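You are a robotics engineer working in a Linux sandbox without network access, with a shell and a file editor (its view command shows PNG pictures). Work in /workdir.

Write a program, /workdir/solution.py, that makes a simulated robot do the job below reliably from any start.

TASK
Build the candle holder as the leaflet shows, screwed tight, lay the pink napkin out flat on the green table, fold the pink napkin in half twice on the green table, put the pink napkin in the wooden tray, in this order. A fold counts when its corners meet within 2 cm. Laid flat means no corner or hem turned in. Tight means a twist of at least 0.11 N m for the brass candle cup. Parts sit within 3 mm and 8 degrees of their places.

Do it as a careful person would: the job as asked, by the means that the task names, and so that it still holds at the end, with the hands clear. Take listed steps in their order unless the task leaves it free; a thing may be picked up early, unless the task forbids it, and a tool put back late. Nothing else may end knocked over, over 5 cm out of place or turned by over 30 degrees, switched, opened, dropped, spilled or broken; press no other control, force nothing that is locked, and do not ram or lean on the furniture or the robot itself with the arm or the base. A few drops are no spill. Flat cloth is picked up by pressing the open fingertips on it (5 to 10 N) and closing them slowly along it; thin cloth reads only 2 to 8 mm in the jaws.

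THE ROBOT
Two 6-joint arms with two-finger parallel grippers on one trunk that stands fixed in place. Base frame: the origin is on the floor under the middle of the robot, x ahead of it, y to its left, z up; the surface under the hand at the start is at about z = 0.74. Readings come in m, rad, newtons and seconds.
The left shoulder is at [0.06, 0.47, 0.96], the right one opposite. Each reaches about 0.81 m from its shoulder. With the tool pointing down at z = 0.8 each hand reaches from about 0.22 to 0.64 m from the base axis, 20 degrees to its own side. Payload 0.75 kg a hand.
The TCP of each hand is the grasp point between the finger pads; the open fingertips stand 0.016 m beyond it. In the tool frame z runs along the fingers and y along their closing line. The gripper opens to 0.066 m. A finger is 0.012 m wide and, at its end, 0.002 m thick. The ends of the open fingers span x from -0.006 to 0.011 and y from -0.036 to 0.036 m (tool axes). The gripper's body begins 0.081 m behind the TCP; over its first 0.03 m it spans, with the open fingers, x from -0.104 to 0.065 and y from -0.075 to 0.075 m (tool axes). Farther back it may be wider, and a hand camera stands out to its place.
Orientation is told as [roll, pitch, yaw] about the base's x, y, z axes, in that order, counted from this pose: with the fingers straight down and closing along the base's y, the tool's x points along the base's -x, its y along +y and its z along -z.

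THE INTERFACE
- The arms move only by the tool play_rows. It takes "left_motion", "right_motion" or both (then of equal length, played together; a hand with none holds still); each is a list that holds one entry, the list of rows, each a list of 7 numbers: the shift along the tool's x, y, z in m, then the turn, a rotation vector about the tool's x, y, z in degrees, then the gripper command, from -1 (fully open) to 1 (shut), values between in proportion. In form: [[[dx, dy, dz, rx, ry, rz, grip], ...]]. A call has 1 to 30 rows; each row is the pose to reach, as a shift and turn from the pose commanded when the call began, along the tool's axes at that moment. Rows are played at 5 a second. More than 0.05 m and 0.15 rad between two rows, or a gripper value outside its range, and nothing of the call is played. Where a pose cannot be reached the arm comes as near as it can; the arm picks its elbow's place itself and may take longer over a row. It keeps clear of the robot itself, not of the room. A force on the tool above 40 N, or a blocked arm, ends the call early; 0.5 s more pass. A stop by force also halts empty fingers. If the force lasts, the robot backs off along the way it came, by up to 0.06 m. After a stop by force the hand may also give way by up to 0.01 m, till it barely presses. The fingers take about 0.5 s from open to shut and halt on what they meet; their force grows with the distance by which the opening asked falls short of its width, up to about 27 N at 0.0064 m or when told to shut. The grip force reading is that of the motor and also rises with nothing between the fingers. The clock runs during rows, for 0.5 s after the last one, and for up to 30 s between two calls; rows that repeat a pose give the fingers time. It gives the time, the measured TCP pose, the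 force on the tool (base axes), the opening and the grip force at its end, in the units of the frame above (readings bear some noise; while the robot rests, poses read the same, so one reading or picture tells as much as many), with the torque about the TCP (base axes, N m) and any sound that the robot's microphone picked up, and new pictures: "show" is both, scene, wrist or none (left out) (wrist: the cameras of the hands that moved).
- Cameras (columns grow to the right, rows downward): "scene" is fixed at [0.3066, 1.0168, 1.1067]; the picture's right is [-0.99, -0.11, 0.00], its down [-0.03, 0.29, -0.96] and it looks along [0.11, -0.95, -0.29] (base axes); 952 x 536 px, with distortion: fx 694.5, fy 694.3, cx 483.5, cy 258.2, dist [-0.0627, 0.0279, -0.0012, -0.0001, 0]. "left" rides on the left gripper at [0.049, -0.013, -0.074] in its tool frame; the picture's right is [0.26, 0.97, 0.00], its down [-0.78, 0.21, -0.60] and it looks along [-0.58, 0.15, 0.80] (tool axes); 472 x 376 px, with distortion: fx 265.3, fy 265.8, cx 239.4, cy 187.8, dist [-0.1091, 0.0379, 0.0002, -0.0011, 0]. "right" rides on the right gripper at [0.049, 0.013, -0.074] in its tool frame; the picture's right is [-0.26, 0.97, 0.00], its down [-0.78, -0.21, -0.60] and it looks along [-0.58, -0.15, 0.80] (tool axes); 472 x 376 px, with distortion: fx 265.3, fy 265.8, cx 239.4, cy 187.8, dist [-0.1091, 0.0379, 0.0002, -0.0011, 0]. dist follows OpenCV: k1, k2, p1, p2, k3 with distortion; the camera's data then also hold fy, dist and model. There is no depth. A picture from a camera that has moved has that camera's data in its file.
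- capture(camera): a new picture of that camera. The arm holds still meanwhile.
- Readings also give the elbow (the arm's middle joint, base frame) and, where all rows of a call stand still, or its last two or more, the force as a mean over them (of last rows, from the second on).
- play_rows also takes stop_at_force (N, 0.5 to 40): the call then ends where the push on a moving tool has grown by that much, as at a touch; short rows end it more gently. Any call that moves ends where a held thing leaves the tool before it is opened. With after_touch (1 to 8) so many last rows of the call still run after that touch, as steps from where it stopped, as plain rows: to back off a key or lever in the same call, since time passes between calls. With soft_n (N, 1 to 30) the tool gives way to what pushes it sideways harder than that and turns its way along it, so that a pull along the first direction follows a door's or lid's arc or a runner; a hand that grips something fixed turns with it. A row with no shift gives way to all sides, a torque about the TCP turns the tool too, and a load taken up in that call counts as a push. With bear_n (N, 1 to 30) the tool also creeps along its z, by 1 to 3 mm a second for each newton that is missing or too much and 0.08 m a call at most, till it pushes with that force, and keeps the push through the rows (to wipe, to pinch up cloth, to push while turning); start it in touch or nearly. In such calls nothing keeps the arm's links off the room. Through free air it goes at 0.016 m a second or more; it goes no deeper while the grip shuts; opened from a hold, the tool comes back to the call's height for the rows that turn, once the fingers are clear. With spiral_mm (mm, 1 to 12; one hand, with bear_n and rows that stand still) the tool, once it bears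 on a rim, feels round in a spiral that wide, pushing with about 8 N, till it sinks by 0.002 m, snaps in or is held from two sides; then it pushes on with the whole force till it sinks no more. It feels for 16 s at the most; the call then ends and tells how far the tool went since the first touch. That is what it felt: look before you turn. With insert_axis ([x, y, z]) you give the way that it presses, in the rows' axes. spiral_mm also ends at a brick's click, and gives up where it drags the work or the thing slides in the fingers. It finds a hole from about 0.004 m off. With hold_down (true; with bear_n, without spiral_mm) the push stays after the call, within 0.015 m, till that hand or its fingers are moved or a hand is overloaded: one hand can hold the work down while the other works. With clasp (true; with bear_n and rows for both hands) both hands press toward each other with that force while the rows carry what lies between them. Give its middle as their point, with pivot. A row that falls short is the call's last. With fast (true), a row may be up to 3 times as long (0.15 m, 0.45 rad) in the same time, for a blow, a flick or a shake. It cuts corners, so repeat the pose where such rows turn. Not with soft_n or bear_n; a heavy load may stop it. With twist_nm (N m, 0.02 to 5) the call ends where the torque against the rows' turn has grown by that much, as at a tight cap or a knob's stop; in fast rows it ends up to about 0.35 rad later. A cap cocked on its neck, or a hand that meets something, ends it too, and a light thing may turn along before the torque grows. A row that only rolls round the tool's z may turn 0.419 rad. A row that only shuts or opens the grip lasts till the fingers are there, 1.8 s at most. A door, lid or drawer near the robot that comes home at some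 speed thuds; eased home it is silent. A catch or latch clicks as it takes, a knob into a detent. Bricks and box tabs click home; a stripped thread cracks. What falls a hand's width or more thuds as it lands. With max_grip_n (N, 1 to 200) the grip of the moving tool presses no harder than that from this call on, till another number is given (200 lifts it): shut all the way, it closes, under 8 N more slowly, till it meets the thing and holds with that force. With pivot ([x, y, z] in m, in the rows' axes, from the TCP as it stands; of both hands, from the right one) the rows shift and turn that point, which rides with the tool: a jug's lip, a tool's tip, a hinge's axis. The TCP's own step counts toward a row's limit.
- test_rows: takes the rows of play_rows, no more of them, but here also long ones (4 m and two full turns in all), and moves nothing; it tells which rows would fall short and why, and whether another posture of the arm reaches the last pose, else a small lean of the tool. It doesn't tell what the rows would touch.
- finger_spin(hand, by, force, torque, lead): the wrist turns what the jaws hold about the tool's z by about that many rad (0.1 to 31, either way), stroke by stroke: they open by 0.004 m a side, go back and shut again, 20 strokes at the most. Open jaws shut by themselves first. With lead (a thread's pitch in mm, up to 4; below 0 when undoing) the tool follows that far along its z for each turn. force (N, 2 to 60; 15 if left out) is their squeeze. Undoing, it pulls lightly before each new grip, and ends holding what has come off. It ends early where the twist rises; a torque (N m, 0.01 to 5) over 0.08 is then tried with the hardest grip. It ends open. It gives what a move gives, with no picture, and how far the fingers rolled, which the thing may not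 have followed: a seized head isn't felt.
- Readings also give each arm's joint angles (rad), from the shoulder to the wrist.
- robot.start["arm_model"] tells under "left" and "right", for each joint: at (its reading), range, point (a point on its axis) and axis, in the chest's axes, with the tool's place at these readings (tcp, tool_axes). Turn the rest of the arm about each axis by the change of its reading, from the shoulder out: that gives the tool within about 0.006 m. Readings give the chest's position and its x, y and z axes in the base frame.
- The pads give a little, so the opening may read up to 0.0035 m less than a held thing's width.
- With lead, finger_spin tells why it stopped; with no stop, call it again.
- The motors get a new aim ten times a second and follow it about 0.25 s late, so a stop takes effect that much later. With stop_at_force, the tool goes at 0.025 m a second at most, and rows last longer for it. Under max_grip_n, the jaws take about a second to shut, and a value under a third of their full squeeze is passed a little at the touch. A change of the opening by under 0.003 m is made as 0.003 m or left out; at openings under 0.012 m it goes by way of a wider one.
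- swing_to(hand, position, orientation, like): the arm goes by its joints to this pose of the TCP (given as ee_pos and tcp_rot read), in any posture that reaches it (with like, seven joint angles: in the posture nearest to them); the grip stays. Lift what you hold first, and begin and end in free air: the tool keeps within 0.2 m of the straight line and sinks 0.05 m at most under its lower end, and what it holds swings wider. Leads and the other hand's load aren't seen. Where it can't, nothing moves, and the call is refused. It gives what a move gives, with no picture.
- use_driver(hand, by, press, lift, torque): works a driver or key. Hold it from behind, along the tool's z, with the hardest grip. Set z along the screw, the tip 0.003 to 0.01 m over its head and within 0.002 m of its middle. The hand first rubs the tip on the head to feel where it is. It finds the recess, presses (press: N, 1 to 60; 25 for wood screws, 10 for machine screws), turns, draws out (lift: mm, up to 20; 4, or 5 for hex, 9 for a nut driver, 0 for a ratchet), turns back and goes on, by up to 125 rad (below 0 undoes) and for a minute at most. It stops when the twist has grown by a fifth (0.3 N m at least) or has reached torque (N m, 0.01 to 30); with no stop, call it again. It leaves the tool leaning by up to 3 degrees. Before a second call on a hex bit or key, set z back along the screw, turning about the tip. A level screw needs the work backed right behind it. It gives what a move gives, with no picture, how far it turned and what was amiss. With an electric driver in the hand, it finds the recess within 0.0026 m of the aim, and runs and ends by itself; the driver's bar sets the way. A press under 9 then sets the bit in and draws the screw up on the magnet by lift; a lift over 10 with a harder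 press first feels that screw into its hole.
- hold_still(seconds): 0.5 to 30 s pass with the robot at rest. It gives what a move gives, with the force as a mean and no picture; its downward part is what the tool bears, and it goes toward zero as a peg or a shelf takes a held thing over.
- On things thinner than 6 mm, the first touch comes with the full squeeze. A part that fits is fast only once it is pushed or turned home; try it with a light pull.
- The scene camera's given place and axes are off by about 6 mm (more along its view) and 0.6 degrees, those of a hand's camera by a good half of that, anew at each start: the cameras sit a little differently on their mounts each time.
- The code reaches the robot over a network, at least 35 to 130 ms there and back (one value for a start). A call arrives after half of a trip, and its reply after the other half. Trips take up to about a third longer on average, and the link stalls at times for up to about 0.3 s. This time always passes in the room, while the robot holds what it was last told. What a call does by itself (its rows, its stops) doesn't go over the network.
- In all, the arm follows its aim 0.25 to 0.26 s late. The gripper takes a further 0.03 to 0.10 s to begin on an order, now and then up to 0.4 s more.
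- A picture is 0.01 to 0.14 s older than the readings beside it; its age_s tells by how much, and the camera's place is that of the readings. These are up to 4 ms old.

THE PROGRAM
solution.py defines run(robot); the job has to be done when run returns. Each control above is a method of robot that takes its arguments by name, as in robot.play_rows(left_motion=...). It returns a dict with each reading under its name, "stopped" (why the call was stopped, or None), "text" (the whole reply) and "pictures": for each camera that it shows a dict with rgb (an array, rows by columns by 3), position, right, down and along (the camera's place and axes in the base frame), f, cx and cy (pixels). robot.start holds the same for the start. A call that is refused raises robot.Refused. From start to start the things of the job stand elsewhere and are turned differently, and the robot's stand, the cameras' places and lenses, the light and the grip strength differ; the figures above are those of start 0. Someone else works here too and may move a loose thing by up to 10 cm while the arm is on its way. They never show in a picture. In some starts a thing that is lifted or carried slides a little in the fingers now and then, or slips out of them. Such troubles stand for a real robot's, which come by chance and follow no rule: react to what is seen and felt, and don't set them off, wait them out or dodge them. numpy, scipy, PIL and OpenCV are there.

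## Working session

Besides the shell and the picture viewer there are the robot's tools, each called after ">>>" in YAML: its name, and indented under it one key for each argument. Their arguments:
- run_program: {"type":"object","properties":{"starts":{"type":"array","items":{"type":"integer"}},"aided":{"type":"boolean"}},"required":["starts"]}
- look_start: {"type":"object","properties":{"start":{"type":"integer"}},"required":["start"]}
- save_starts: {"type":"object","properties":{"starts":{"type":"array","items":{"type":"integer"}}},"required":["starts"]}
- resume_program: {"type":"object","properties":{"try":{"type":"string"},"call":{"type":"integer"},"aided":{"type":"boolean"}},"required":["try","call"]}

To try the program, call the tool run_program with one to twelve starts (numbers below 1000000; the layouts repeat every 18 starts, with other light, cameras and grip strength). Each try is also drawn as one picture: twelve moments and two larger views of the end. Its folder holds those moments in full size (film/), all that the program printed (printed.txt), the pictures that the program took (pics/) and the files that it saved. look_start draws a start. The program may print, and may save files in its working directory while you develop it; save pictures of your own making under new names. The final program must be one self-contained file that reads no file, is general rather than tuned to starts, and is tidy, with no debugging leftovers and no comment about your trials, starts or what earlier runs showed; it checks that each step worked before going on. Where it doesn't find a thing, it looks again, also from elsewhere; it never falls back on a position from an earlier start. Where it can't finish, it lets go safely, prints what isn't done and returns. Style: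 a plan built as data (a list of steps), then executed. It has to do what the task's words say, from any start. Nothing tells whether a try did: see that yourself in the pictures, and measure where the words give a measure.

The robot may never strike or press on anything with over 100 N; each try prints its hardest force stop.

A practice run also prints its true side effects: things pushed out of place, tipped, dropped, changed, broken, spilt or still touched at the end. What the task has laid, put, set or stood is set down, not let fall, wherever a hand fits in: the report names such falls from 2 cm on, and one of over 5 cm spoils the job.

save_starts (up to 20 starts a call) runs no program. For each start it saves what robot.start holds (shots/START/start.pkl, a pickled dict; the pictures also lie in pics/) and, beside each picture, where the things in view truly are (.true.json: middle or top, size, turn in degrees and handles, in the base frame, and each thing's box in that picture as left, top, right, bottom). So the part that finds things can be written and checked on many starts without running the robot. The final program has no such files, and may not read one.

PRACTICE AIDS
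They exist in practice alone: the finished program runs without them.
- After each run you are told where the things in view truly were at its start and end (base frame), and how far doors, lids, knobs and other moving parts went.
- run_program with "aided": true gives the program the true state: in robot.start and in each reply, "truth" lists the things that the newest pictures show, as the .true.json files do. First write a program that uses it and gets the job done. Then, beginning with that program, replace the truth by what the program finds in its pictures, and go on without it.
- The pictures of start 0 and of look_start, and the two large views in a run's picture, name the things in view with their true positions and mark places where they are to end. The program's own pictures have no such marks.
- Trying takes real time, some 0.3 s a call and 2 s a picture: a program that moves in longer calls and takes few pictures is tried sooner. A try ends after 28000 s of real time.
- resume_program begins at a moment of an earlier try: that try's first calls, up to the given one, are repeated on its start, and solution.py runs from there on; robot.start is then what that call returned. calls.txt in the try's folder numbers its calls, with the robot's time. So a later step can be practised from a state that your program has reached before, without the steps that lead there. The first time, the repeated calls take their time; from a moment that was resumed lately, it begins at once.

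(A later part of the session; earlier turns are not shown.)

>>> run_program:
  starts: [198,199,200,201,202,203,204,205,206,207,208,209]
  aided: false

```text
start 198: the program ran to its end; ended at 1761 s after 987 calls; force stops 1, the hardest at 40 N; side effects: none; picture: runs/057_start198/film.png
truly, at the start (base frame, m): birch foot middle [0.34, 0.11, 0.769], turned 27.0 degrees; teal leaf collar middle [0.314, 0.32, 0.746], turned -104.0 degrees; red berry ring middle [0.574, 0.222, 0.746], turned -105.0 degrees; brass drip dish middle [0.546, 0.342, 0.745], turned 35.0 degrees; short red candle middle [0.521, 0.132, 0.777], turned -77.0 degrees; brass candle cup middle [0.457, 0.314, 0.755], turned -61.0 degrees; pink napkin middle [0.392, -0.111, 0.756], its own corners [[0.423, -0.071, 0.741], [0.474, -0.135, 0.748], [0.366, -0.219, 0.741], [0.285, -0.035, 0.742]], 33% lying open; green table top [0.555, -0.05, 0.74], turned -90.0 degrees; wooden tray top [0.403, -0.402, 0.745], turned -85.0 degrees; wooden tray middle [0.403, -0.402, 0.754], turned -85.0 degrees
truly, at the end (base frame, m): birch foot middle [0.416, 0.38, 0.769], turned 157.0 degrees; teal leaf collar middle [0.416, 0.379, 0.77], turned 8.0 degrees; red berry ring middle [0.416, 0.379, 0.782], turned -29.0 degrees; brass drip dish middle [0.416, 0.38, 0.793], turned 130.0 degrees; short red candle middle [0.416, 0.379, 0.839], turned -55.0 degrees; brass candle cup middle [0.416, 0.38, 0.805], turned 88.0 degrees; pink napkin middle [0.404, -0.411, 0.753], its own corners [[0.339, -0.328, 0.75], [0.344, -0.346, 0.762], [0.333, -0.329, 0.746], [0.341, -0.327, 0.749]], 23% lying open; green table top [0.555, -0.05, 0.74], turned -90.0 degrees; wooden tray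 top [0.403, -0.402, 0.745], turned -85.0 degrees; wooden tray middle [0.403, -0.402, 0.754], turned -85.0 degrees; twine roll middle [0.385, -0.65, 0.759], turned -90.0 degrees; brown mailer left inner wall middle [0.36, -0.756, 0.741], turned to -0.0 degrees (shut 90.0, open 0.0)
truly, parts that move: brown mailer left inner wall turns from 90 (shut) to 0 (open) degrees: -0 at the start, -0 to -0 on the way, -0 at the end; light switch rocker turns from -7 (shut) to 7 (open) degrees: 7 at the start, 7 to 7 on the way, 7 at the end; brown mailer left wall top turns from 90 (shut) to 0 (open) degrees: -0 at the start, -0 to -0 on the way, -0 at the end; brown mailer left back ear turns from 90 (shut) to 0 (open) degrees: 0 at the start, 0 to 0 on the way, 0 at the end; brown mailer left outer wall turns from 90 (shut) to 0 (open) degrees: -0 at the start, -0 to -0 on the way, -0 at the end; brown mailer left lid wing turns from 90 (shut) to 0 (open) degrees: 0 at the start, 0 to 0 on the way, 0 at the end; brown mailer left front ear turns from 90 (shut) to 0 (open) degrees: -0 at the start, -0 to -0 on the way, -0 at the end
fold the napkin in half again: the corners of the napkin do not meet
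fold the napkin in half: the fingers have not got the napkin
fold the napkin in half: the napkin does not lie flat
fold the napkin in half again: the corners of the napkin do not meet
fold the napkin in half: a corner of the folded napkin is turned in
fold the napkin in half again: the corners of the napkin do not meet
All is done.

start 199: the program ran to its end; ended at 666 s after 428 calls; force stops 0; side effects: none; picture: runs/057_start199/film.png
truly, at the start (base frame, m): birch foot middle [0.542, 0.143, 0.769], turned 163.0 degrees; teal leaf collar middle [0.351, 0.387, 0.746], turned -91.0 degrees; red berry ring middle [0.491, 0.278, 0.746], turned 121.0 degrees; brass drip dish middle [0.634, 0.396, 0.745], turned -95.0 degrees; short red candle middle [0.413, 0.245, 0.777], turned -22.0 degrees; brass candle cup middle [0.474, 0.417, 0.755], turned -81.0 degrees; pink napkin middle [0.471, -0.018, 0.754], its own corners [[0.505, 0.012, 0.741], [0.566, -0.045, 0.741], [0.505, -0.158, 0.741], [0.351, 0.044, 0.741]], 36% lying open; green table top [0.605, 0.0, 0.74], turned -90.0 degrees; wooden tray top [0.477, -0.329, 0.745], turned -88.0 degrees; wooden tray middle [0.477, -0.329, 0.754], turned -88.0 degrees
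truly, at the end (base frame, m): birch foot middle [0.484, 0.436, 0.769], turned -42.0 degrees; teal leaf collar middle [0.484, 0.436, 0.77], turned 49.0 degrees; red berry ring middle [0.483, 0.436, 0.782], turned -22.0 degrees; brass drip dish middle [0.483, 0.436, 0.793], turned 22.0 degrees; short red candle middle [0.484, 0.435, 0.839], turned 5.0 degrees; brass candle cup middle [0.484, 0.436, 0.805], turned 100.0 degrees; pink napkin middle [0.482, -0.335, 0.752], its own corners [[0.392, -0.269, 0.746], [0.401, -0.27, 0.75], [0.402, -0.265, 0.75], [0.396, -0.268, 0.751]], 24% lying open; green table top [0.605, 0.0, 0.74], turned -90.0 degrees; wooden tray top [0.477, -0.329, 0.745], turned -88.0 degrees; wooden tray middle [0.477, -0.329, 0.754], turned -88.0 degrees; twine roll middle [0.435, -0.6, 0.759], turned -90.0 degrees; brown mailer left inner wall middle [0.41, -0.706, 0.741], turned to -0.0 degrees (shut 90.0, open 0.0); brown mailer left wall top middle [0.41, -0.735, 0.741], turned to -0.0 degrees (shut 90.0, open 0.0); brown mailer left front ear middle [0.333, -0.773, 0.741], turned to -0.0 degrees (shut 90.0, open 0.0)
truly, parts that move: brown mailer left inner wall turns from 90 (shut) to 0 (open) degrees: -0 at the start, -0 to -0 on the way, -0 at the end; brown mailer left front ear turns from 90 (shut) to 0 (open) degrees: -0 at the start, -0 to -0 on the way, -0 at the end; light switch rocker turns from -7 (shut) to 7 (open) degrees: 7 at the start, 7 to 7 on the way, 7 at the end; brown mailer left wall top turns from 90 (shut) to 0 (open) degrees: -0 at the start, -0 to -0 on the way, -0 at the end; brown mailer left back ear turns from 90 (shut) to 0 (open) degrees: 0 at the start, 0 to 0 on the way, 0 at the end; brown mailer left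 lid wing turns from 90 (shut) to 0 (open) degrees: 0 at the start, 0 to 0 on the way, 0 at the end; brown mailer left outer wall turns from 90 (shut) to 0 (open) degrees: -0 at the start, -0 to -0 on the way, -0 at the end
screw the candle cup tight: the candle cup has moved
All is done.

start 200: the program ran to its end; ended at 659 s after 427 calls; force stops 1, the hardest at 40 N; side effects: none; picture: runs/057_start200/film.png
truly, at the start (base frame, m): birch foot middle [0.494, 0.38, 0.769], turned -92.0 degrees; teal leaf collar middle [0.328, 0.376, 0.746], turned 147.0 degrees; red berry ring middle [0.496, 0.157, 0.746], turned -157.0 degrees; brass drip dish middle [0.332, 0.208, 0.745], turned -169.0 degrees; short red candle middle [0.576, 0.413, 0.777], turned 138.0 degrees; brass candle cup middle [0.549, 0.519, 0.755], turned 139.0 degrees; pink napkin middle [0.437, 0.021, 0.758], its own corners [[0.461, 0.062, 0.741], [0.519, 0.013, 0.741], [0.425, -0.079, 0.741], [0.335, 0.081, 0.742]], 30% lying open; green table top [0.555, 0.05, 0.74], turned -90.0 degrees; wooden tray top [0.39, -0.316, 0.745], turned -90.0 degrees; wooden tray middle [0.39, -0.316, 0.754], turned -90.0 degrees; candle holder leaflet middle [0.77, 0.264, 0.873], turned -85.0 degrees
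truly, at the end (base frame, m): birch foot middle [0.456, 0.474, 0.769], turned -85.0 degrees; teal leaf collar middle [0.457, 0.475, 0.77], turned 158.0 degrees; red berry ring middle [0.457, 0.475, 0.782], turned -137.0 degrees; brass drip dish middle [0.456, 0.475, 0.793], turned -131.0 degrees; short red candle middle [0.456, 0.474, 0.839], turned 124.0 degrees; brass candle cup middle [0.456, 0.474, 0.805], turned 109.0 degrees; pink napkin middle [0.397, -0.324, 0.753], its own corners [[0.325, -0.249, 0.751], [0.328, -0.243, 0.747], [0.326, -0.244, 0.747], [0.324, -0.246, 0.746]], 24% lying open; green table top [0.555, 0.05, 0.74], turned -90.0 degrees; wooden tray top [0.39, -0.316, 0.745], turned -90.0 degrees; wooden tray middle [0.39, -0.316, 0.754], turned -90.0 degrees; twine roll middle [0.385, -0.55, 0.759], turned -90.0 degrees; brown mailer left inner wall middle [0.36, -0.656, 0.741], turned to -0.0 degrees (shut 90.0, open 0.0); brown mailer left wall top middle [0.36, -0.685, 0.741], turned to -0.0 degrees (shut 90.0, open 0.0); brown mailer left outer wall middle [0.36, -0.715, 0.741], turned to -0.0 degrees (shut 90.0, open 0.0); brown mailer left front ear middle [0.283, -0.723, 0.741], turned to -0.0 degrees (shut 90.0, open 0.0); brown mailer left back ear middle [0.437, -0.723, 0.741], turned to 0.0 degrees (shut 90.0, open 0.0)
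truly, parts that move: brown mailer left inner wall turns from 90 (shut) to 0 (open) degrees: -0 at the start, -0 to -0 on the way, -0 at the end; brown mailer left wall top turns from 90 (shut) to 0 (open) degrees: -0 at the start, -0 to -0 on the way, -0 at the end; brown mailer left outer wall turns from 90 (shut) to 0 (open) degrees: -0 at the start, -0 to -0 on the way, -0 at the end; brown mailer left back ear turns from 90 (shut) to 0 (open) degrees: 0 at the start, 0 to 0 on the way, 0 at the end; brown mailer left front ear turns from 90 (shut) to 0 (open) degrees: -0 at the start, -0 to -0 on the way, -0 at the end; brown mailer left lid wing turns from 90 (shut) to 0 (open) degrees: 0 at the start, 0 to 0 on the way, 0 at the end; light switch rocker turns from -7 (shut) to 7 (open) degrees: 7 at the start, 7 to 7 on the way, 7 at the end
All is done.

start 201: the program ran to its end; ended at 1048 s after 616 calls; force stops 0; side effects: none; picture: runs/057_start201/film.png
truly, at the start (base frame, m): birch foot middle [0.587, 0.34, 0.769], turned -2.0 degrees; teal leaf collar middle [0.454, 0.228, 0.746], turned -114.0 degrees; red berry ring middle [0.567, 0.087, 0.746], turned 49.0 degrees; brass drip dish middle [0.445, 0.102, 0.745], turned -145.0 degrees; short red candle middle [0.449, 0.388, 0.777], turned -85.0 degrees; brass candle cup middle [0.457, 0.333, 0.755], turned 110.0 degrees; pink napkin middle [0.46, -0.018, 0.759], its own corners [[0.499, -0.012, 0.741], [0.526, -0.081, 0.753], [0.409, -0.156, 0.741], [0.419, 0.048, 0.741]], 28% lying open; green table top [0.605, -0.05, 0.74], turned -90.0 degrees; wooden tray top [0.429, -0.394, 0.745], turned -101.0 degrees
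truly, at the end (base frame, m): birch foot middle [0.339, 0.37, 0.769], turned -8.0 degrees; teal leaf collar middle [0.34, 0.369, 0.77], turned -103.0 degrees; red berry ring middle [0.34, 0.37, 0.782], turned 47.0 degrees; brass drip dish middle [0.34, 0.37, 0.793], turned -124.0 degrees; short red candle middle [0.339, 0.37, 0.839], turned -94.0 degrees; brass candle cup middle [0.339, 0.37, 0.805], turned 164.0 degrees; pink napkin middle [0.428, -0.394, 0.749], its own corners [[0.372, -0.314, 0.772], [0.367, -0.3, 0.746], [0.37, -0.303, 0.747], [0.38, -0.308, 0.757]], 26% lying open; green table top [0.605, -0.05, 0.74], turned -90.0 degrees; wooden tray top [0.429, -0.395, 0.745], turned -101.0 degrees; wooden tray middle [0.429, -0.395, 0.754], turned -101.0 degrees; twine roll middle [0.435, -0.65, 0.759], turned -90.0 degrees; brown mailer left inner wall middle [0.41, -0.756, 0.741], turned to -0.0 degrees (shut 90.0, open 0.0)
truly, parts that move: brown mailer left inner wall turns from 90 (shut) to 0 (open) degrees: -0 at the start, -0 to -0 on the way, -0 at the end; light switch rocker turns from -7 (shut) to 7 (open) degrees: 7 at the start, 7 to 7 on the way, 7 at the end; brown mailer left wall top turns from 90 (shut) to 0 (open) degrees: -0 at the start, -0 to -0 on the way, -0 at the end; brown mailer left outer wall turns from 90 (shut) to 0 (open) degrees: -0 at the start, -0 to -0 on the way, -0 at the end; brown mailer left back ear turns from 90 (shut) to 0 (open) degrees: 0 at the start, 0 to 0 on the way, 0 at the end; brown mailer left lid wing turns from 90 (shut) to 0 (open) degrees: 0 at the start, 0 to 0 on the way, 0 at the end; brown mailer left front ear turns from 90 (shut) to 0 (open) degrees: -0 at the start, -0 to -0 on the way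, -0 at the end
lay the napkin out flat: the fingers have not got the napkin
lay the napkin out flat: the fingers have not got the napkin
lay the napkin out flat: the fingers have not got the napkin
All is done.

start 202: the program ran to its end; ended at 667 s after 411 calls; force stops 0; side effects: none; picture: runs/057_start202/film.png
truly, at the start (base frame, m): birch foot middle [0.448, 0.24, 0.769], turned 80.0 degrees; teal leaf collar middle [0.333, 0.472, 0.746], turned 74.0 degrees; red berry ring middle [0.464, 0.46, 0.746], turned 24.0 degrees; brass drip dish middle [0.306, 0.241, 0.745], turned 159.0 degrees; short red candle middle [0.473, 0.379, 0.777], turned -174.0 degrees; brass candle cup middle [0.539, 0.205, 0.755], turned -31.0 degrees; pink napkin middle [0.377, 0.057, 0.755], its own corners [[0.406, 0.096, 0.741], [0.459, 0.038, 0.744], [0.405, -0.079, 0.741], [0.29, 0.142, 0.741]], 33% lying open; green table top [0.555, 0.05, 0.74], turned -90.0 degrees; wooden tray top [0.514, -0.271, 0.745], turned -104.0 degrees
truly, at the end (base frame, m): birch foot middle [0.571, 0.473, 0.769], turned 103.0 degrees; teal leaf collar middle [0.57, 0.474, 0.77], turned 64.0 degrees; red berry ring middle [0.57, 0.474, 0.782], turned 17.0 degrees; brass drip dish middle [0.57, 0.474, 0.793], turned -162.0 degrees; short red candle middle [0.57, 0.473, 0.839], turned -142.0 degrees; brass candle cup middle [0.571, 0.473, 0.805], turned -28.0 degrees; pink napkin middle [0.509, -0.275, 0.75], its own corners [[0.454, -0.182, 0.746], [0.453, -0.188, 0.749], [0.456, -0.178, 0.746], [0.459, -0.175, 0.746]], 25% lying open; green table top [0.555, 0.05, 0.74], turned -90.0 degrees; wooden tray top [0.514, -0.271, 0.745], turned -104.0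 degrees; twine roll middle [0.385, -0.55, 0.759], turned -90.0 degrees; brown mailer left inner wall middle [0.36, -0.656, 0.741], turned to -0.0 degrees (shut 90.0, open 0.0); wooden tray middle [0.514, -0.271, 0.754], turned -104.0 degrees; brown mailer left wall top middle [0.36, -0.685, 0.741], turned to -0.0 degrees (shut 90.0, open 0.0); brown mailer left outer wall middle [0.36, -0.715, 0.741], turned to -0.0 degrees (shut 90.0, open 0.0); brown mailer left front ear middle [0.283, -0.723, 0.741], turned to -0.0 degrees (shut 90.0, open 0.0); brown mailer left back ear middle [0.437, -0.723, 0.741], turned to 0.0 degrees (shut 90.0, open 0.0)
truly, parts that move: brown mailer left inner wall turns from 90 (shut) to 0 (open) degrees: -0 at the start, -0 to -0 on the way, -0 at the end; brown mailer left wall top turns from 90 (shut) to 0 (open) degrees: -0 at the start, -0 to -0 on the way, -0 at the end; brown mailer left outer wall turns from 90 (shut) to 0 (open) degrees: -0 at the start, -0 to -0 on the way, -0 at the end; brown mailer left back ear turns from 90 (shut) to 0 (open) degrees: 0 at the start, 0 to 0 on the way, 0 at the end; brown mailer left front ear turns from 90 (shut) to 0 (open) degrees: -0 at the start, -0 to -0 on the way, -0 at the end; light switch rocker turns from -7 (shut) to 7 (open) degrees: 7 at the start, 7 to 7 on the way, 7 at the end; brown mailer left lid wing turns from 90 (shut) to 0 (open) degrees: 0 at the start, 0 to 0 on the way, 0 at the end
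fold the napkin in half again: the fingers have not got both layers
All is done.

start 203: the program ran to its end; ended at 1722 s after 1025 calls; force stops 0; side effects: none; picture: runs/057_start203/film.png
truly, at the start (base frame, m): birch foot middle [0.624, 0.282, 0.769], turned 152.0 degrees; teal leaf collar middle [0.5, 0.438, 0.746], turned -77.0 degrees; red berry ring middle [0.62, 0.468, 0.746], turned -21.0 degrees; brass drip dish middle [0.523, 0.169, 0.745], turned -74.0 degrees; short red candle middle [0.349, 0.163, 0.777], turned 31.0 degrees; brass candle cup middle [0.319, 0.274, 0.755], turned -46.0 degrees; pink napkin middle [0.407, 0.047, 0.757], its own corners [[0.439, 0.079, 0.741], [0.494, 0.032, 0.754], [0.424, -0.095, 0.741], [0.311, 0.089, 0.74]], 31% lying open; green table top [0.605, 0.05, 0.74], turned -90.0 degrees; wooden tray top [0.567, -0.311, 0.745], turned -89.0 degrees; wooden tray middle [0.567, -0.311, 0.754], turned -89.0 degrees
truly, at the end (base frame, m): birch foot middle [0.333, 0.475, 0.769], turned 155.0 degrees; teal leaf collar middle [0.334, 0.475, 0.77], turned -85.0 degrees; red berry ring middle [0.334, 0.475, 0.782], turned -76.0 degrees; brass drip dish middle [0.333, 0.476, 0.793], turned -56.0 degrees; short red candle middle [0.334, 0.475, 0.839], turned 86.0 degrees; brass candle cup middle [0.333, 0.475, 0.805], turned -47.0 degrees; pink napkin middle [0.572, -0.311, 0.75], its own corners [[0.496, -0.232, 0.746], [0.498, -0.234, 0.755], [0.493, -0.238, 0.755], [0.494, -0.233, 0.746]], 24% lying open; green table top [0.605, 0.05, 0.74], turned -90.0 degrees; wooden tray top [0.567, -0.311, 0.745], turned -89.0 degrees; twine roll middle [0.435, -0.55, 0.759], turned -90.0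 degrees; brown mailer left inner wall middle [0.41, -0.656, 0.741], turned to -0.0 degrees (shut 90.0, open 0.0); wooden tray middle [0.567, -0.311, 0.754], turned -89.0 degrees; brown mailer left wall top middle [0.41, -0.685, 0.741], turned to -0.0 degrees (shut 90.0, open 0.0); brown mailer left front ear middle [0.333, -0.723, 0.741], turned to -0.0 degrees (shut 90.0, open 0.0); brown mailer left outer wall middle [0.41, -0.715, 0.741], turned to -0.0 degrees (shut 90.0, open 0.0); brown mailer left back ear middle [0.487, -0.723, 0.741], turned to 0.0 degrees (shut 90.0, open 0.0)
truly, parts that move: brown mailer left inner wall turns from 90 (shut) to 0 (open) degrees: -0 at the start, -0 to -0 on the way, -0 at the end; brown mailer left wall top turns from 90 (shut) to 0 (open) degrees: -0 at the start, -0 to -0 on the way, -0 at the end; brown mailer left outer wall turns from 90 (shut) to 0 (open) degrees: -0 at the start, -0 to -0 on the way, -0 at the end; brown mailer left front ear turns from 90 (shut) to 0 (open) degrees: -0 at the start, -0 to -0 on the way, -0 at the end; brown mailer left back ear turns from 90 (shut) to 0 (open) degrees: 0 at the start, 0 to 0 on the way, 0 at the end; light switch rocker turns from -7 (shut) to 7 (open) degrees: 7 at the start, 7 to 7 on the way, 7 at the end; brown mailer left lid wing turns from 90 (shut) to 0 (open) degrees: 0 at the start, 0 to 0 on the way, 0 at the end
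lay the napkin out flat: the fingers have not got the napkin
lay the napkin out flat: the fingers have not got the napkin
fold the napkin in half again: the fingers have not got both layers
fold the napkin in half again: the fingers have not got both layers
fold the napkin in half again: the napkin does not lie folded in half
fold the napkin in half: a corner of the folded napkin is turned in
All is done.

start 204: the program ran to its end; ended at 2595 s after 1467 calls; force stops 1, the hardest at 40 N; side effects: none; picture: runs/057_start204/film.png
truly, at the start (base frame, m): birch foot middle [0.39, 0.253, 0.769], turned -79.0 degrees; teal leaf collar middle [0.25, 0.284, 0.746], turned -81.0 degrees; red berry ring middle [0.466, 0.056, 0.746], turned 14.0 degrees; brass drip dish middle [0.333, 0.105, 0.745], turned -177.0 degrees; short red candle middle [0.484, 0.171, 0.777], turned -26.0 degrees; brass candle cup middle [0.436, 0.392, 0.755], turned 123.0 degrees; pink napkin middle [0.427, -0.026, 0.758], its own corners [[0.476, 0.001, 0.74], [0.49, -0.053, 0.752], [0.463, -0.104, 0.752], [0.35, 0.053, 0.741]], 27% lying open; wooden tray top [0.431, -0.39, 0.745], turned -91.0 degrees; wooden tray middle [0.431, -0.39, 0.754], turned -91.0 degrees; candle holder leaflet middle [0.677, 0.095, 0.873], turned -74.0 degrees
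truly, at the end (base frame, m): birch foot middle [0.368, 0.379, 0.769], turned -74.0 degrees; teal leaf collar middle [0.369, 0.379, 0.77], turned -121.0 degrees; red berry ring middle [0.369, 0.379, 0.782], turned 46.0 degrees; brass drip dish middle [0.369, 0.379, 0.793], turned -153.0 degrees; short red candle middle [0.369, 0.379, 0.839], turned 47.0 degrees; brass candle cup middle [0.368, 0.379, 0.805], turned 11.0 degrees; pink napkin middle [0.448, 0.03, 0.744], its own corners [[0.548, 0.012, 0.749], [0.553, 0.017, 0.741], [0.558, 0.015, 0.743], [0.544, 0.001, 0.741]], 27% lying open; green table top [0.505, -0.05, 0.74], turned -90.0 degrees; wooden tray top [0.437, -0.404, 0.745], turned -88.0 degrees; wooden tray middle [0.437, -0.404, 0.754], turned -88.0 degrees; twine roll middle [0.335, -0.65, 0.759], turned -90.0 degrees; brown mailer left inner wall middle [0.31, -0.756, 0.741], turned to -0.0 degrees (shut 90.0, open 0.0)
truly, parts that move: brown mailer left inner wall turns from 90 (shut) to 0 (open) degrees: -0 at the start, -0 to -0 on the way, -0 at the end; light switch rocker turns from -7 (shut) to 7 (open) degrees: 7 at the start, 7 to 7 on the way, 7 at the end
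stand the candle in its cup: the candle does not go on
fold the napkin in half again: the fingers have not got the crease
fold the napkin in half again: the corners of the napkin do not meet
lay the napkin out flat: the fingers have not got the napkin
lay the napkin out flat: the fingers have not got the napkin
lay the napkin out flat: the fingers have not got the napkin
lay the napkin out flat: the fingers have not got the napkin
lay the napkin out flat: the fingers have not got the napkin
fold the napkin in half again: the fingers have not got both layers
fold the napkin in half again: the napkin does not lie folded in half
fold the napkin in half again: the corners of the napkin do not meet
lay the napkin out flat: the fingers have not got the napkin
lay the napkin out flat: the fingers have not got the napkin
lay the napkin out flat: the fingers have not got the napkin
lay the napkin out flat: the fingers have not got the napkin
lay the napkin out flat: the fingers have not got the napkin
lay the napkin out flat: the fingers have not got the napkin
fold the napkin in half again: the corners of the napkin do not meet
lay the napkin out flat: the napkin does not come to lie flat
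Not done: lay the napkin out flat; fold the napkin in half; fold the napkin in half again; find the tray; put the napkin in the tray

start 205: the program ran to its end; ended at 2428 s after 1341 calls; force stops 2, the hardest at 40 N; side effects: none; picture: runs/057_start205/film.png
truly, at the start (base frame, m): birch foot middle [0.457, 0.227, 0.769], turned 21.0 degrees; teal leaf collar middle [0.386, 0.474, 0.746], turned -121.0 degrees; red berry ring middle [0.578, 0.172, 0.746], turned 115.0 degrees; brass drip dish middle [0.331, 0.192, 0.745], turned -72.0 degrees; short red candle middle [0.632, 0.487, 0.777], turned 43.0 degrees; brass candle cup middle [0.425, 0.367, 0.755], turned -97.0 degrees; pink napkin middle [0.501, 0.007, 0.756], its own corners [[0.537, 0.042, 0.741], [0.578, 0.01, 0.766], [0.527, -0.135, 0.741], [0.387, 0.06, 0.741]], 32% lying open; green table top [0.605, 0.05, 0.74], turned -90.0 degrees; wooden tray top [0.449, -0.289, 0.745], turned -95.0 degrees; candle holder leaflet middle [0.768, 0.224, 0.873], turned -79.0 degrees; wooden tray middle [0.449, -0.289, 0.754], turned -95.0 degrees
truly, at the end (base frame, m): birch foot middle [0.517, 0.473, 0.769], turned 39.0 degrees; teal leaf collar middle [0.518, 0.474, 0.77], turned -134.0 degrees; red berry ring middle [0.518, 0.473, 0.782], turned 150.0 degrees; brass drip dish middle [0.518, 0.474, 0.793], turned -41.0 degrees; short red candle middle [0.518, 0.474, 0.839], turned -97.0 degrees; brass candle cup middle [0.517, 0.473, 0.805], turned -117.0 degrees; pink napkin middle [0.464, 0.046, 0.745], its own corners [[0.578, 0.042, 0.742], [0.561, 0.01, 0.751], [0.564, 0.009, 0.741], [0.559, 0.02, 0.741]], 29% lying open; green table top [0.605, 0.05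, 0.74], turned -90.0 degrees; wooden tray top [0.446, -0.298, 0.745], turned -91.0 degrees; twine roll middle [0.435, -0.55, 0.759], turned -90.0 degrees; wooden tray middle [0.446, -0.298, 0.754], turned -91.0 degrees; brown mailer left inner wall middle [0.41, -0.656, 0.741], turned to -0.0 degrees (shut 90.0, open 0.0); brown mailer left wall top middle [0.41, -0.685, 0.741], turned to -0.0 degrees (shut 90.0, open 0.0); brown mailer left front ear middle [0.333, -0.723, 0.741], turned to -0.0 degrees (shut 90.0, open 0.0); brown mailer left outer wall middle [0.41, -0.715, 0.741], turned to -0.0 degrees (shut 90.0, open 0.0)
truly, parts that move: brown mailer left inner wall turns from 90 (shut) to 0 (open) degrees: -0 at the start, -0 to -0 on the way, -0 at the end; brown mailer left wall top turns from 90 (shut) to 0 (open) degrees: -0 at the start, -0 to -0 on the way, -0 at the end; brown mailer left outer wall turns from 90 (shut) to 0 (open) degrees: -0 at the start, -0 to -0 on the way, -0 at the end; brown mailer left back ear turns from 90 (shut) to 0 (open) degrees: 0 at the start, 0 to 0 on the way, 0 at the end; brown mailer left front ear turns from 90 (shut) to 0 (open) degrees: -0 at the start, -0 to -0 on the way, -0 at the end; light switch rocker turns from -7 (shut) to 7 (open) degrees: 7 at the start, 7 to 7 on the way, 7 at the end
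fold the napkin in half again: the corners of the napkin do not meet
fold the napkin in half again: the fingers have not got both layers
fold the napkin in half again: the napkin does not lie folded in half
fold the napkin in half: a corner of the folded napkin is turned in
fold the napkin in half again: the corners of the napkin do not meet
lay the napkin out flat: the fingers have not got the napkin
lay the napkin out flat: the fingers have not got the napkin
fold the napkin in half again: the fingers have not got both layers
fold the napkin in half again: the corners of the napkin do not meet
lay the napkin out flat: the napkin does not come to lie flat
Not done: lay the napkin out flat; fold the napkin in half; fold the napkin in half again; find the tray; put the napkin in the tray

start 206: the program ran to its end; ended at 638 s after 403 calls; force stops 0; side effects: none; picture: runs/057_start206/film.png
truly, at the start (base frame, m): birch foot middle [0.457, 0.055, 0.769], turned -153.0 degrees; teal leaf collar middle [0.311, 0.305, 0.746], turned -101.0 degrees; red berry ring middle [0.562, 0.299, 0.746], turned 172.0 degrees; brass drip dish middle [0.446, 0.27, 0.745], turned -42.0 degrees; short red candle middle [0.33, 0.073, 0.777], turned 80.0 degrees; brass candle cup middle [0.35, 0.183, 0.755], turned 28.0 degrees; pink napkin middle [0.396, -0.125, 0.755], its own corners [[0.437, -0.086, 0.741], [0.496, -0.144, 0.756], [0.392, -0.232, 0.741], [0.307, -0.022, 0.741]], 36% lying open; green table top [0.555, -0.1, 0.74], turned -90.0 degrees; wooden tray top [0.446, -0.436, 0.745], turned -89.0 degrees; wooden tray middle [0.446, -0.436, 0.754], turned -89.0 degrees
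truly, at the end (base frame, m): birch foot middle [0.434, 0.341, 0.769], turned 96.0 degrees; teal leaf collar middle [0.434, 0.342, 0.77], turned 134.0 degrees; red berry ring middle [0.434, 0.342, 0.782], turned 13.0 degrees; brass drip dish middle [0.434, 0.342, 0.793], turned -119.0 degrees; short red candle middle [0.434, 0.341, 0.839], turned 106.0 degrees; brass candle cup middle [0.434, 0.341, 0.805], turned -151.0 degrees; pink napkin middle [0.459, -0.445, 0.751], its own corners [[0.378, -0.364, 0.746], [0.391, -0.371, 0.753], [0.391, -0.365, 0.754], [0.384, -0.364, 0.75]], 25% lying open; green table top [0.555, -0.1, 0.74], turned -90.0 degrees; wooden tray top [0.446, -0.436, 0.745], turned -89.0 degrees; wooden tray middle [0.446, -0.436, 0.754], turned -89.0 degrees; twine roll middle [0.385, -0.7, 0.759], turned -90.0 degrees
truly, parts that move: light switch rocker turns from -7 (shut) to 7 (open) degrees: 7 at the start, 7 to 7 on the way, 7 at the end; brown mailer left inner wall turns from 90 (shut) to 0 (open) degrees: -0 at the start, -0 to -0 on the way, -0 at the end; brown mailer left wall top turns from 90 (shut) to 0 (open) degrees: -0 at the start, -0 to -0 on the way, -0 at the end; brown mailer left back ear turns from 90 (shut) to 0 (open) degrees: 0 at the start, 0 to 0 on the way, 0 at the end; brown mailer left lid wing turns from 90 (shut) to 0 (open) degrees: 0 at the start, 0 to 0 on the way, 0 at the end; brown mailer left outer wall turns from 90 (shut) to 0 (open) degrees: -0 at the start, -0 to -0 on the way, -0 at the end
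All is done.

start 207: the program ran to its end; ended at 2532 s after 1344 calls; force stops 1, the hardest at 40 N; side effects: none; picture: runs/057_start207/film.png
truly, at the start (base frame, m): birch foot middle [0.479, 0.275, 0.769], turned -108.0 degrees; teal leaf collar middle [0.327, 0.338, 0.746], turned 96.0 degrees; red berry ring middle [0.481, 0.393, 0.746], turned 123.0 degrees; brass drip dish middle [0.394, 0.071, 0.745], turned -84.0 degrees; short red candle middle [0.558, 0.081, 0.777], turned 172.0 degrees; brass candle cup middle [0.596, 0.234, 0.755], turned -175.0 degrees; pink napkin middle [0.5, -0.087, 0.756], its own corners [[0.547, -0.079, 0.741], [0.578, -0.128, 0.754], [0.5, -0.239, 0.741], [0.414, -0.015, 0.741]], 36% lying open; green table top [0.605, -0.05, 0.74], turned -90.0 degrees; wooden tray top [0.56, -0.402, 0.745], turned -88.0 degrees
truly, at the end (base frame, m): birch foot middle [0.468, 0.382, 0.769], turned 7.0 degrees; teal leaf collar middle [0.469, 0.382, 0.77], turned -152.0 degrees; red berry ring middle [0.469, 0.382, 0.782], turned -149.0 degrees; brass drip dish middle [0.469, 0.382, 0.793], turned 52.0 degrees; short red candle middle [0.468, 0.383, 0.839], turned -162.0 degrees; brass candle cup middle [0.468, 0.382, 0.805], turned -91.0 degrees; pink napkin middle [0.559, 0.053, 0.744], its own corners [[0.346, -0.012, 0.742], [0.628, -0.136, 0.753], [0.711, 0.119, 0.741], [0.565, 0.14, 0.741]], 76% lying open; green table top [0.605, -0.05, 0.74], turned -90.0 degrees; wooden tray top [0.56, -0.402, 0.745], turned -88.0 degrees; twine roll middle [0.435, -0.65, 0.759], turned -90.0 degrees; wooden tray middle [0.56, -0.402, 0.754], turned -88.0 degrees; brown mailer left inner wall middle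 [0.41, -0.756, 0.741], turned to -0.0 degrees (shut 90.0, open 0.0)
truly, parts that move: brown mailer left inner wall turns from 90 (shut) to 0 (open) degrees: -0 at the start, -0 to -0 on the way, -0 at the end; light switch rocker turns from -7 (shut) to 7 (open) degrees: 7 at the start, 7 to 7 on the way, 7 at the end
fold the napkin in half again: the fingers have not got both layers
fold the napkin in half again: the fingers have not got both layers
fold the napkin in half again: the napkin does not lie folded in half
fold the napkin in half again: the fingers have not got the crease
fold the napkin in half again: the fingers have not got the crease
fold the napkin in half again: the fingers have not got both layers
fold the napkin in half again: the napkin does not lie folded in half
fold the napkin in half again: the fingers have not got both layers
fold the napkin in half again: the corners of the napkin do not meet
lay the napkin out flat: the fingers have not got the napkin
lay the napkin out flat: the fingers have not got the napkin
lay the napkin out flat: the fingers have not got the napkin
fold the napkin in half again: the fingers have not got both layers
fold the napkin in half again: the fingers have not got both layers
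fold the napkin in half again: the napkin does not lie folded in half
fold the napkin in half again: the corners of the napkin do not meet
lay the napkin out flat: the napkin does not come to lie flat
Not done: lay the napkin out flat; fold the napkin in half; fold the napkin in half again; find the tray; put the napkin in the tray

start 208: the program ran to its end; ended at 2565 s after 1357 calls; force stops 3, the hardest at 40 N; side effects: none; picture: runs/057_start208/film.png
truly, at the start (base frame, m): birch foot middle [0.574, 0.315, 0.769], turned -164.0 degrees; teal leaf collar middle [0.431, 0.376, 0.746], turned 162.0 degrees; red berry ring middle [0.436, 0.103, 0.746], turned -8.0 degrees; brass drip dish middle [0.527, 0.149, 0.745], turned 38.0 degrees; short red candle middle [0.575, 0.401, 0.777], turned 102.0 degrees; brass candle cup middle [0.698, 0.29, 0.755], turned -62.0 degrees; pink napkin middle [0.468, -0.088, 0.756], its own corners [[0.503, -0.056, 0.741], [0.55, -0.125, 0.741], [0.458, -0.248, 0.741], [0.368, -0.022, 0.741]], 35% lying open; green table top [0.655, -0.05, 0.74], turned -90.0 degrees; wooden tray top [0.566, -0.385, 0.745], turned -102.0 degrees; wooden tray middle [0.566, -0.385, 0.754], turned -102.0 degrees
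truly, at the end (base frame, m): birch foot middle [0.456, 0.387, 0.769], turned -73.0 degrees; teal leaf collar middle [0.456, 0.388, 0.77], turned -96.0 degrees; red berry ring middle [0.456, 0.387, 0.782], turned 149.0 degrees; brass drip dish middle [0.456, 0.388, 0.793], turned 146.0 degrees; short red candle middle [0.456, 0.387, 0.839], turned 88.0 degrees; pink napkin middle [0.509, -0.01, 0.742], its own corners [[0.67, 0.153, 0.741], [0.645, -0.143, 0.741], [0.35, -0.161, 0.741], [0.35, 0.147, 0.746]], 97% lying open; green table top [0.655, -0.05, 0.74], turned -90.0 degrees; wooden tray top [0.566, -0.385, 0.745], turned -102.0 degrees; wooden tray middle [0.566, -0.385, 0.754], turned -102.0 degrees; twine roll middle [0.485, -0.65, 0.759], turned -90.0 degrees
truly, parts that move: brown mailer left inner wall turns from 90 (shut) to 0 (open) degrees: -0 at the start, -0 to -0 on the way, -0 at the end; light switch rocker turns from -7 (shut) to 7 (open) degrees: 7 at the start, 7 to 7 on the way, 7 at the end
put the leaf collar on the stud: the leaf collar has moved
fold the napkin in half again: the fingers have not got both layers
fold the napkin in half again: the fingers have not got both layers
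fold the napkin in half again: the napkin does not lie folded in half
lay the napkin out flat: the fingers have not got the napkin
lay the napkin out flat: the fingers have not got the napkin
lay the napkin out flat: the fingers have not got the napkin
lay the napkin out flat: the fingers have not got the napkin
lay the napkin out flat: the napkin does not come to lie flat
Not done: lay the napkin out flat; fold the napkin in half; fold the napkin in half again; find the tray; put the napkin in the tray

start 209: the program ran to its end; ended at 2578 s after 1399 calls; force stops 4, the hardest at 44 N; side effects: none; picture: runs/057_start209/film.png
truly, at the start (base frame, m): birch foot middle [0.439, 0.361, 0.769], turned 174.0 degrees; teal leaf collar middle [0.303, 0.368, 0.746], turned 88.0 degrees; red berry ring middle [0.378, 0.206, 0.746], turned 72.0 degrees; brass drip dish middle [0.559, 0.246, 0.745], turned 171.0 degrees; short red candle middle [0.303, 0.463, 0.777], turned 33.0 degrees; brass candle cup middle [0.573, 0.148, 0.755], turned 120.0 degrees; pink napkin middle [0.395, 0.024, 0.756], its own corners [[0.436, 0.031, 0.741], [0.473, -0.026, 0.748], [0.392, -0.087, 0.741], [0.309, 0.135, 0.741]], 31% lying open; green table top [0.555, 0.0, 0.74], turned -90.0 degrees; wooden tray top [0.422, -0.355, 0.745], turned -86.0 degrees; wooden tray middle [0.422, -0.355, 0.754], turned -86.0 degrees; candle holder leaflet middle [0.766, 0.185, 0.873], turned -84.0 degrees
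truly, at the end (base frame, m): birch foot middle [0.441, 0.422, 0.769], turned 173.0 degrees; teal leaf collar middle [0.442, 0.422, 0.77], turned 95.0 degrees; red berry ring middle [0.442, 0.423, 0.782], turned 95.0 degrees; brass drip dish middle [0.442, 0.423, 0.793], turned 178.0 degrees; short red candle middle [0.441, 0.422, 0.839], turned 27.0 degrees; brass candle cup middle [0.441, 0.422, 0.805], turned 122.0 degrees; pink napkin middle [0.424, -0.365, 0.751], its own corners [[0.338, -0.294, 0.748], [0.339, -0.295, 0.746], [0.339, -0.307, 0.754], [0.344, -0.303, 0.753]], 24% lying open; green table top [0.555, 0.0, 0.74], turned -90.0 degrees; wooden tray top [0.422, -0.355, 0.745], turned -86.0 degrees; wooden tray middle [0.422, -0.355, 0.754], turned -86.0 degrees; twine roll middle [0.385, -0.6, 0.759], turned -90.0 degrees; brown mailer left inner wall middle [0.36, -0.706, 0.741], turned to -0.0 degrees (shut 90.0, open 0.0); brown mailer left wall top middle [0.36, -0.735, 0.741], turned to -0.0 degrees (shut 90.0, open 0.0); brown mailer left outer wall middle [0.36, -0.765, 0.741], turned to -0.0 degrees (shut 90.0, open 0.0); brown mailer left front ear middle [0.284, -0.773, 0.741], turned to -0.0 degrees (shut 90.0, open 0.0)
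truly, parts that move: brown mailer left inner wall turns from 90 (shut) to 0 (open) degrees: -0 at the start, -0 to -0 on the way, -0 at the end; brown mailer left wall top turns from 90 (shut) to 0 (open) degrees: -0 at the start, -0 to -0 on the way, -0 at the end; brown mailer left outer wall turns from 90 (shut) to 0 (open) degrees: -0 at the start, -0 to -0 on the way, -0 at the end; brown mailer left back ear turns from 90 (shut) to 0 (open) degrees: 0 at the start, 0 to 0 on the way, 0 at the end; brown mailer left front ear turns from 90 (shut) to 0 (open) degrees: -0 at the start, -0 to -0 on the way, -0 at the end; light switch rocker turns from -7 (shut) to 7 (open) degrees: 7 at the start, 7 to 7 on the way, 7 at the end; brown mailer left lid wing turns from 90 (shut) to 0 (open) degrees: 0 at the start, 0 to 0 on the way, 0 at the end
fold the napkin in half again: the fingers have not got both layers
fold the napkin in half again: the corners of the napkin do not meet
fold the napkin in half again: the fingers have not got the crease
fold the napkin in half again: the corners of the napkin do not meet
fold the napkin in half again: the fingers have not got both layers
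fold the napkin in half again: the napkin does not lie folded in half
lay the napkin out flat: the fingers have not got the napkin
fold the napkin in half again: the corners of the napkin do not meet
lay the napkin out flat: the fingers have not got the napkin
lay the napkin out flat: the fingers have not got the napkin
lay the napkin out flat: the fingers have not got the napkin
lay the napkin out flat: the fingers have not got the napkin
All is done.
```

```bash
cd /workdir; for s in 198 201 199 209; do ls runs/057_start$s/pics | grep png | tail -8 | tr '\n' ' '; echo; done; cat runs/057_start201/pics/$(ls runs/057_start201/pics | grep json | tail -1); ls -la --time-style=full-iso runs/057_start*/calls.txt | awk '{print $7,$9}'
cat > dev/c30.py <<'EOF'
import cv2,glob,numpy as np,sys
rows=[]
for s in sys.argv[1:]:
    P=sorted(glob.glob(f'runs/057_start{s}/pics/*.png'),key=lambda p:int(p.split('/')[-1].split('_')[0]))[-6:]
    ims=[]
    for p in P[:2]+P[-2:]:
        im=cv2.imread(p); f=im.astype(float)+4; m=(np.log(f[...,2]/f[...,1])>0.22)&(np.log(f[...,0]/f[...,1])>-0.02)
        m=cv2.morphologyEx(m.astype(np.uint8),cv2.MORPH_CLOSE,np.ones((9,9))); n,l,st,c=cv2.connectedComponentsWithStats(m)
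        x,y=c[1+st[1:,4].argmax()] if n>1 else (236,188)
        im=cv2.warpAffine(im,np.array([[1.7,0,190-1.7*x],[0,1.7,190-1.7*y]]),(380,380),flags=cv2.INTER_CUBIC)
        cv2.putText(im,s+' '+p.split('/')[-1],(3,14),0,0.5,(0,0,0),1); ims.append(im)
    rows.append(np.hstack(ims))
cv2.imwrite('v/a.png',np.vstack(rows))
EOF
python3 dev/c30.py 198 201 209
```

```text
948_left.png 949_right.png 967_left.png 968_right.png 979_left.png 980_right.png 984_left.png 985_right.png 
623_left.png 624_right.png 645_left.png 646_right.png 648_right.png 650_right.png 668_right.png 671_right.png 
424_left.png 425_right.png 448_left.png 449_right.png 451_right.png 454_right.png 473_right.png 475_right.png 
951_left.png 952_right.png 966_left.png 967_right.png 986_left.png 987_right.png 998_left.png 999_right.png 
{"position": [0.3456, -0.3234, 1.0944], "right": [0.6958, 0.7138, -0.0797], "down": [0.6581, -0.5893, 0.4687], "along": [0.2876, -0.3785, -0.8798], "f": 265.3, "cx": 239.4, "cy": 187.8, "fy": 265.8, "dist": [-0.1091, 0.0379, 0.0002, -0.0011, 0], "model": "radial", "age_s": 0.048}00:00:00.000000000 runs/057_start198/calls.txt
00:00:00.000000000 runs/057_start199/calls.txt
00:00:00.000000000 runs/057_start200/calls.txt
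00:00:00.000000000 runs/057_start201/calls.txt
00:00:00.000000000 runs/057_start202/calls.txt
00:00:00.000000000 runs/057_start203/calls.txt
00:00:00.000000000 runs/057_start204/calls.txt
00:00:00.000000000 runs/057_start205/calls.txt
00:00:00.000000000 runs/057_start206/calls.txt
00:00:00.000000000 runs/057_start207/calls.txt
00:00:00.000000000 runs/057_start208/calls.txt
00:00:00.000000000 runs/057_start209/calls.txt
```

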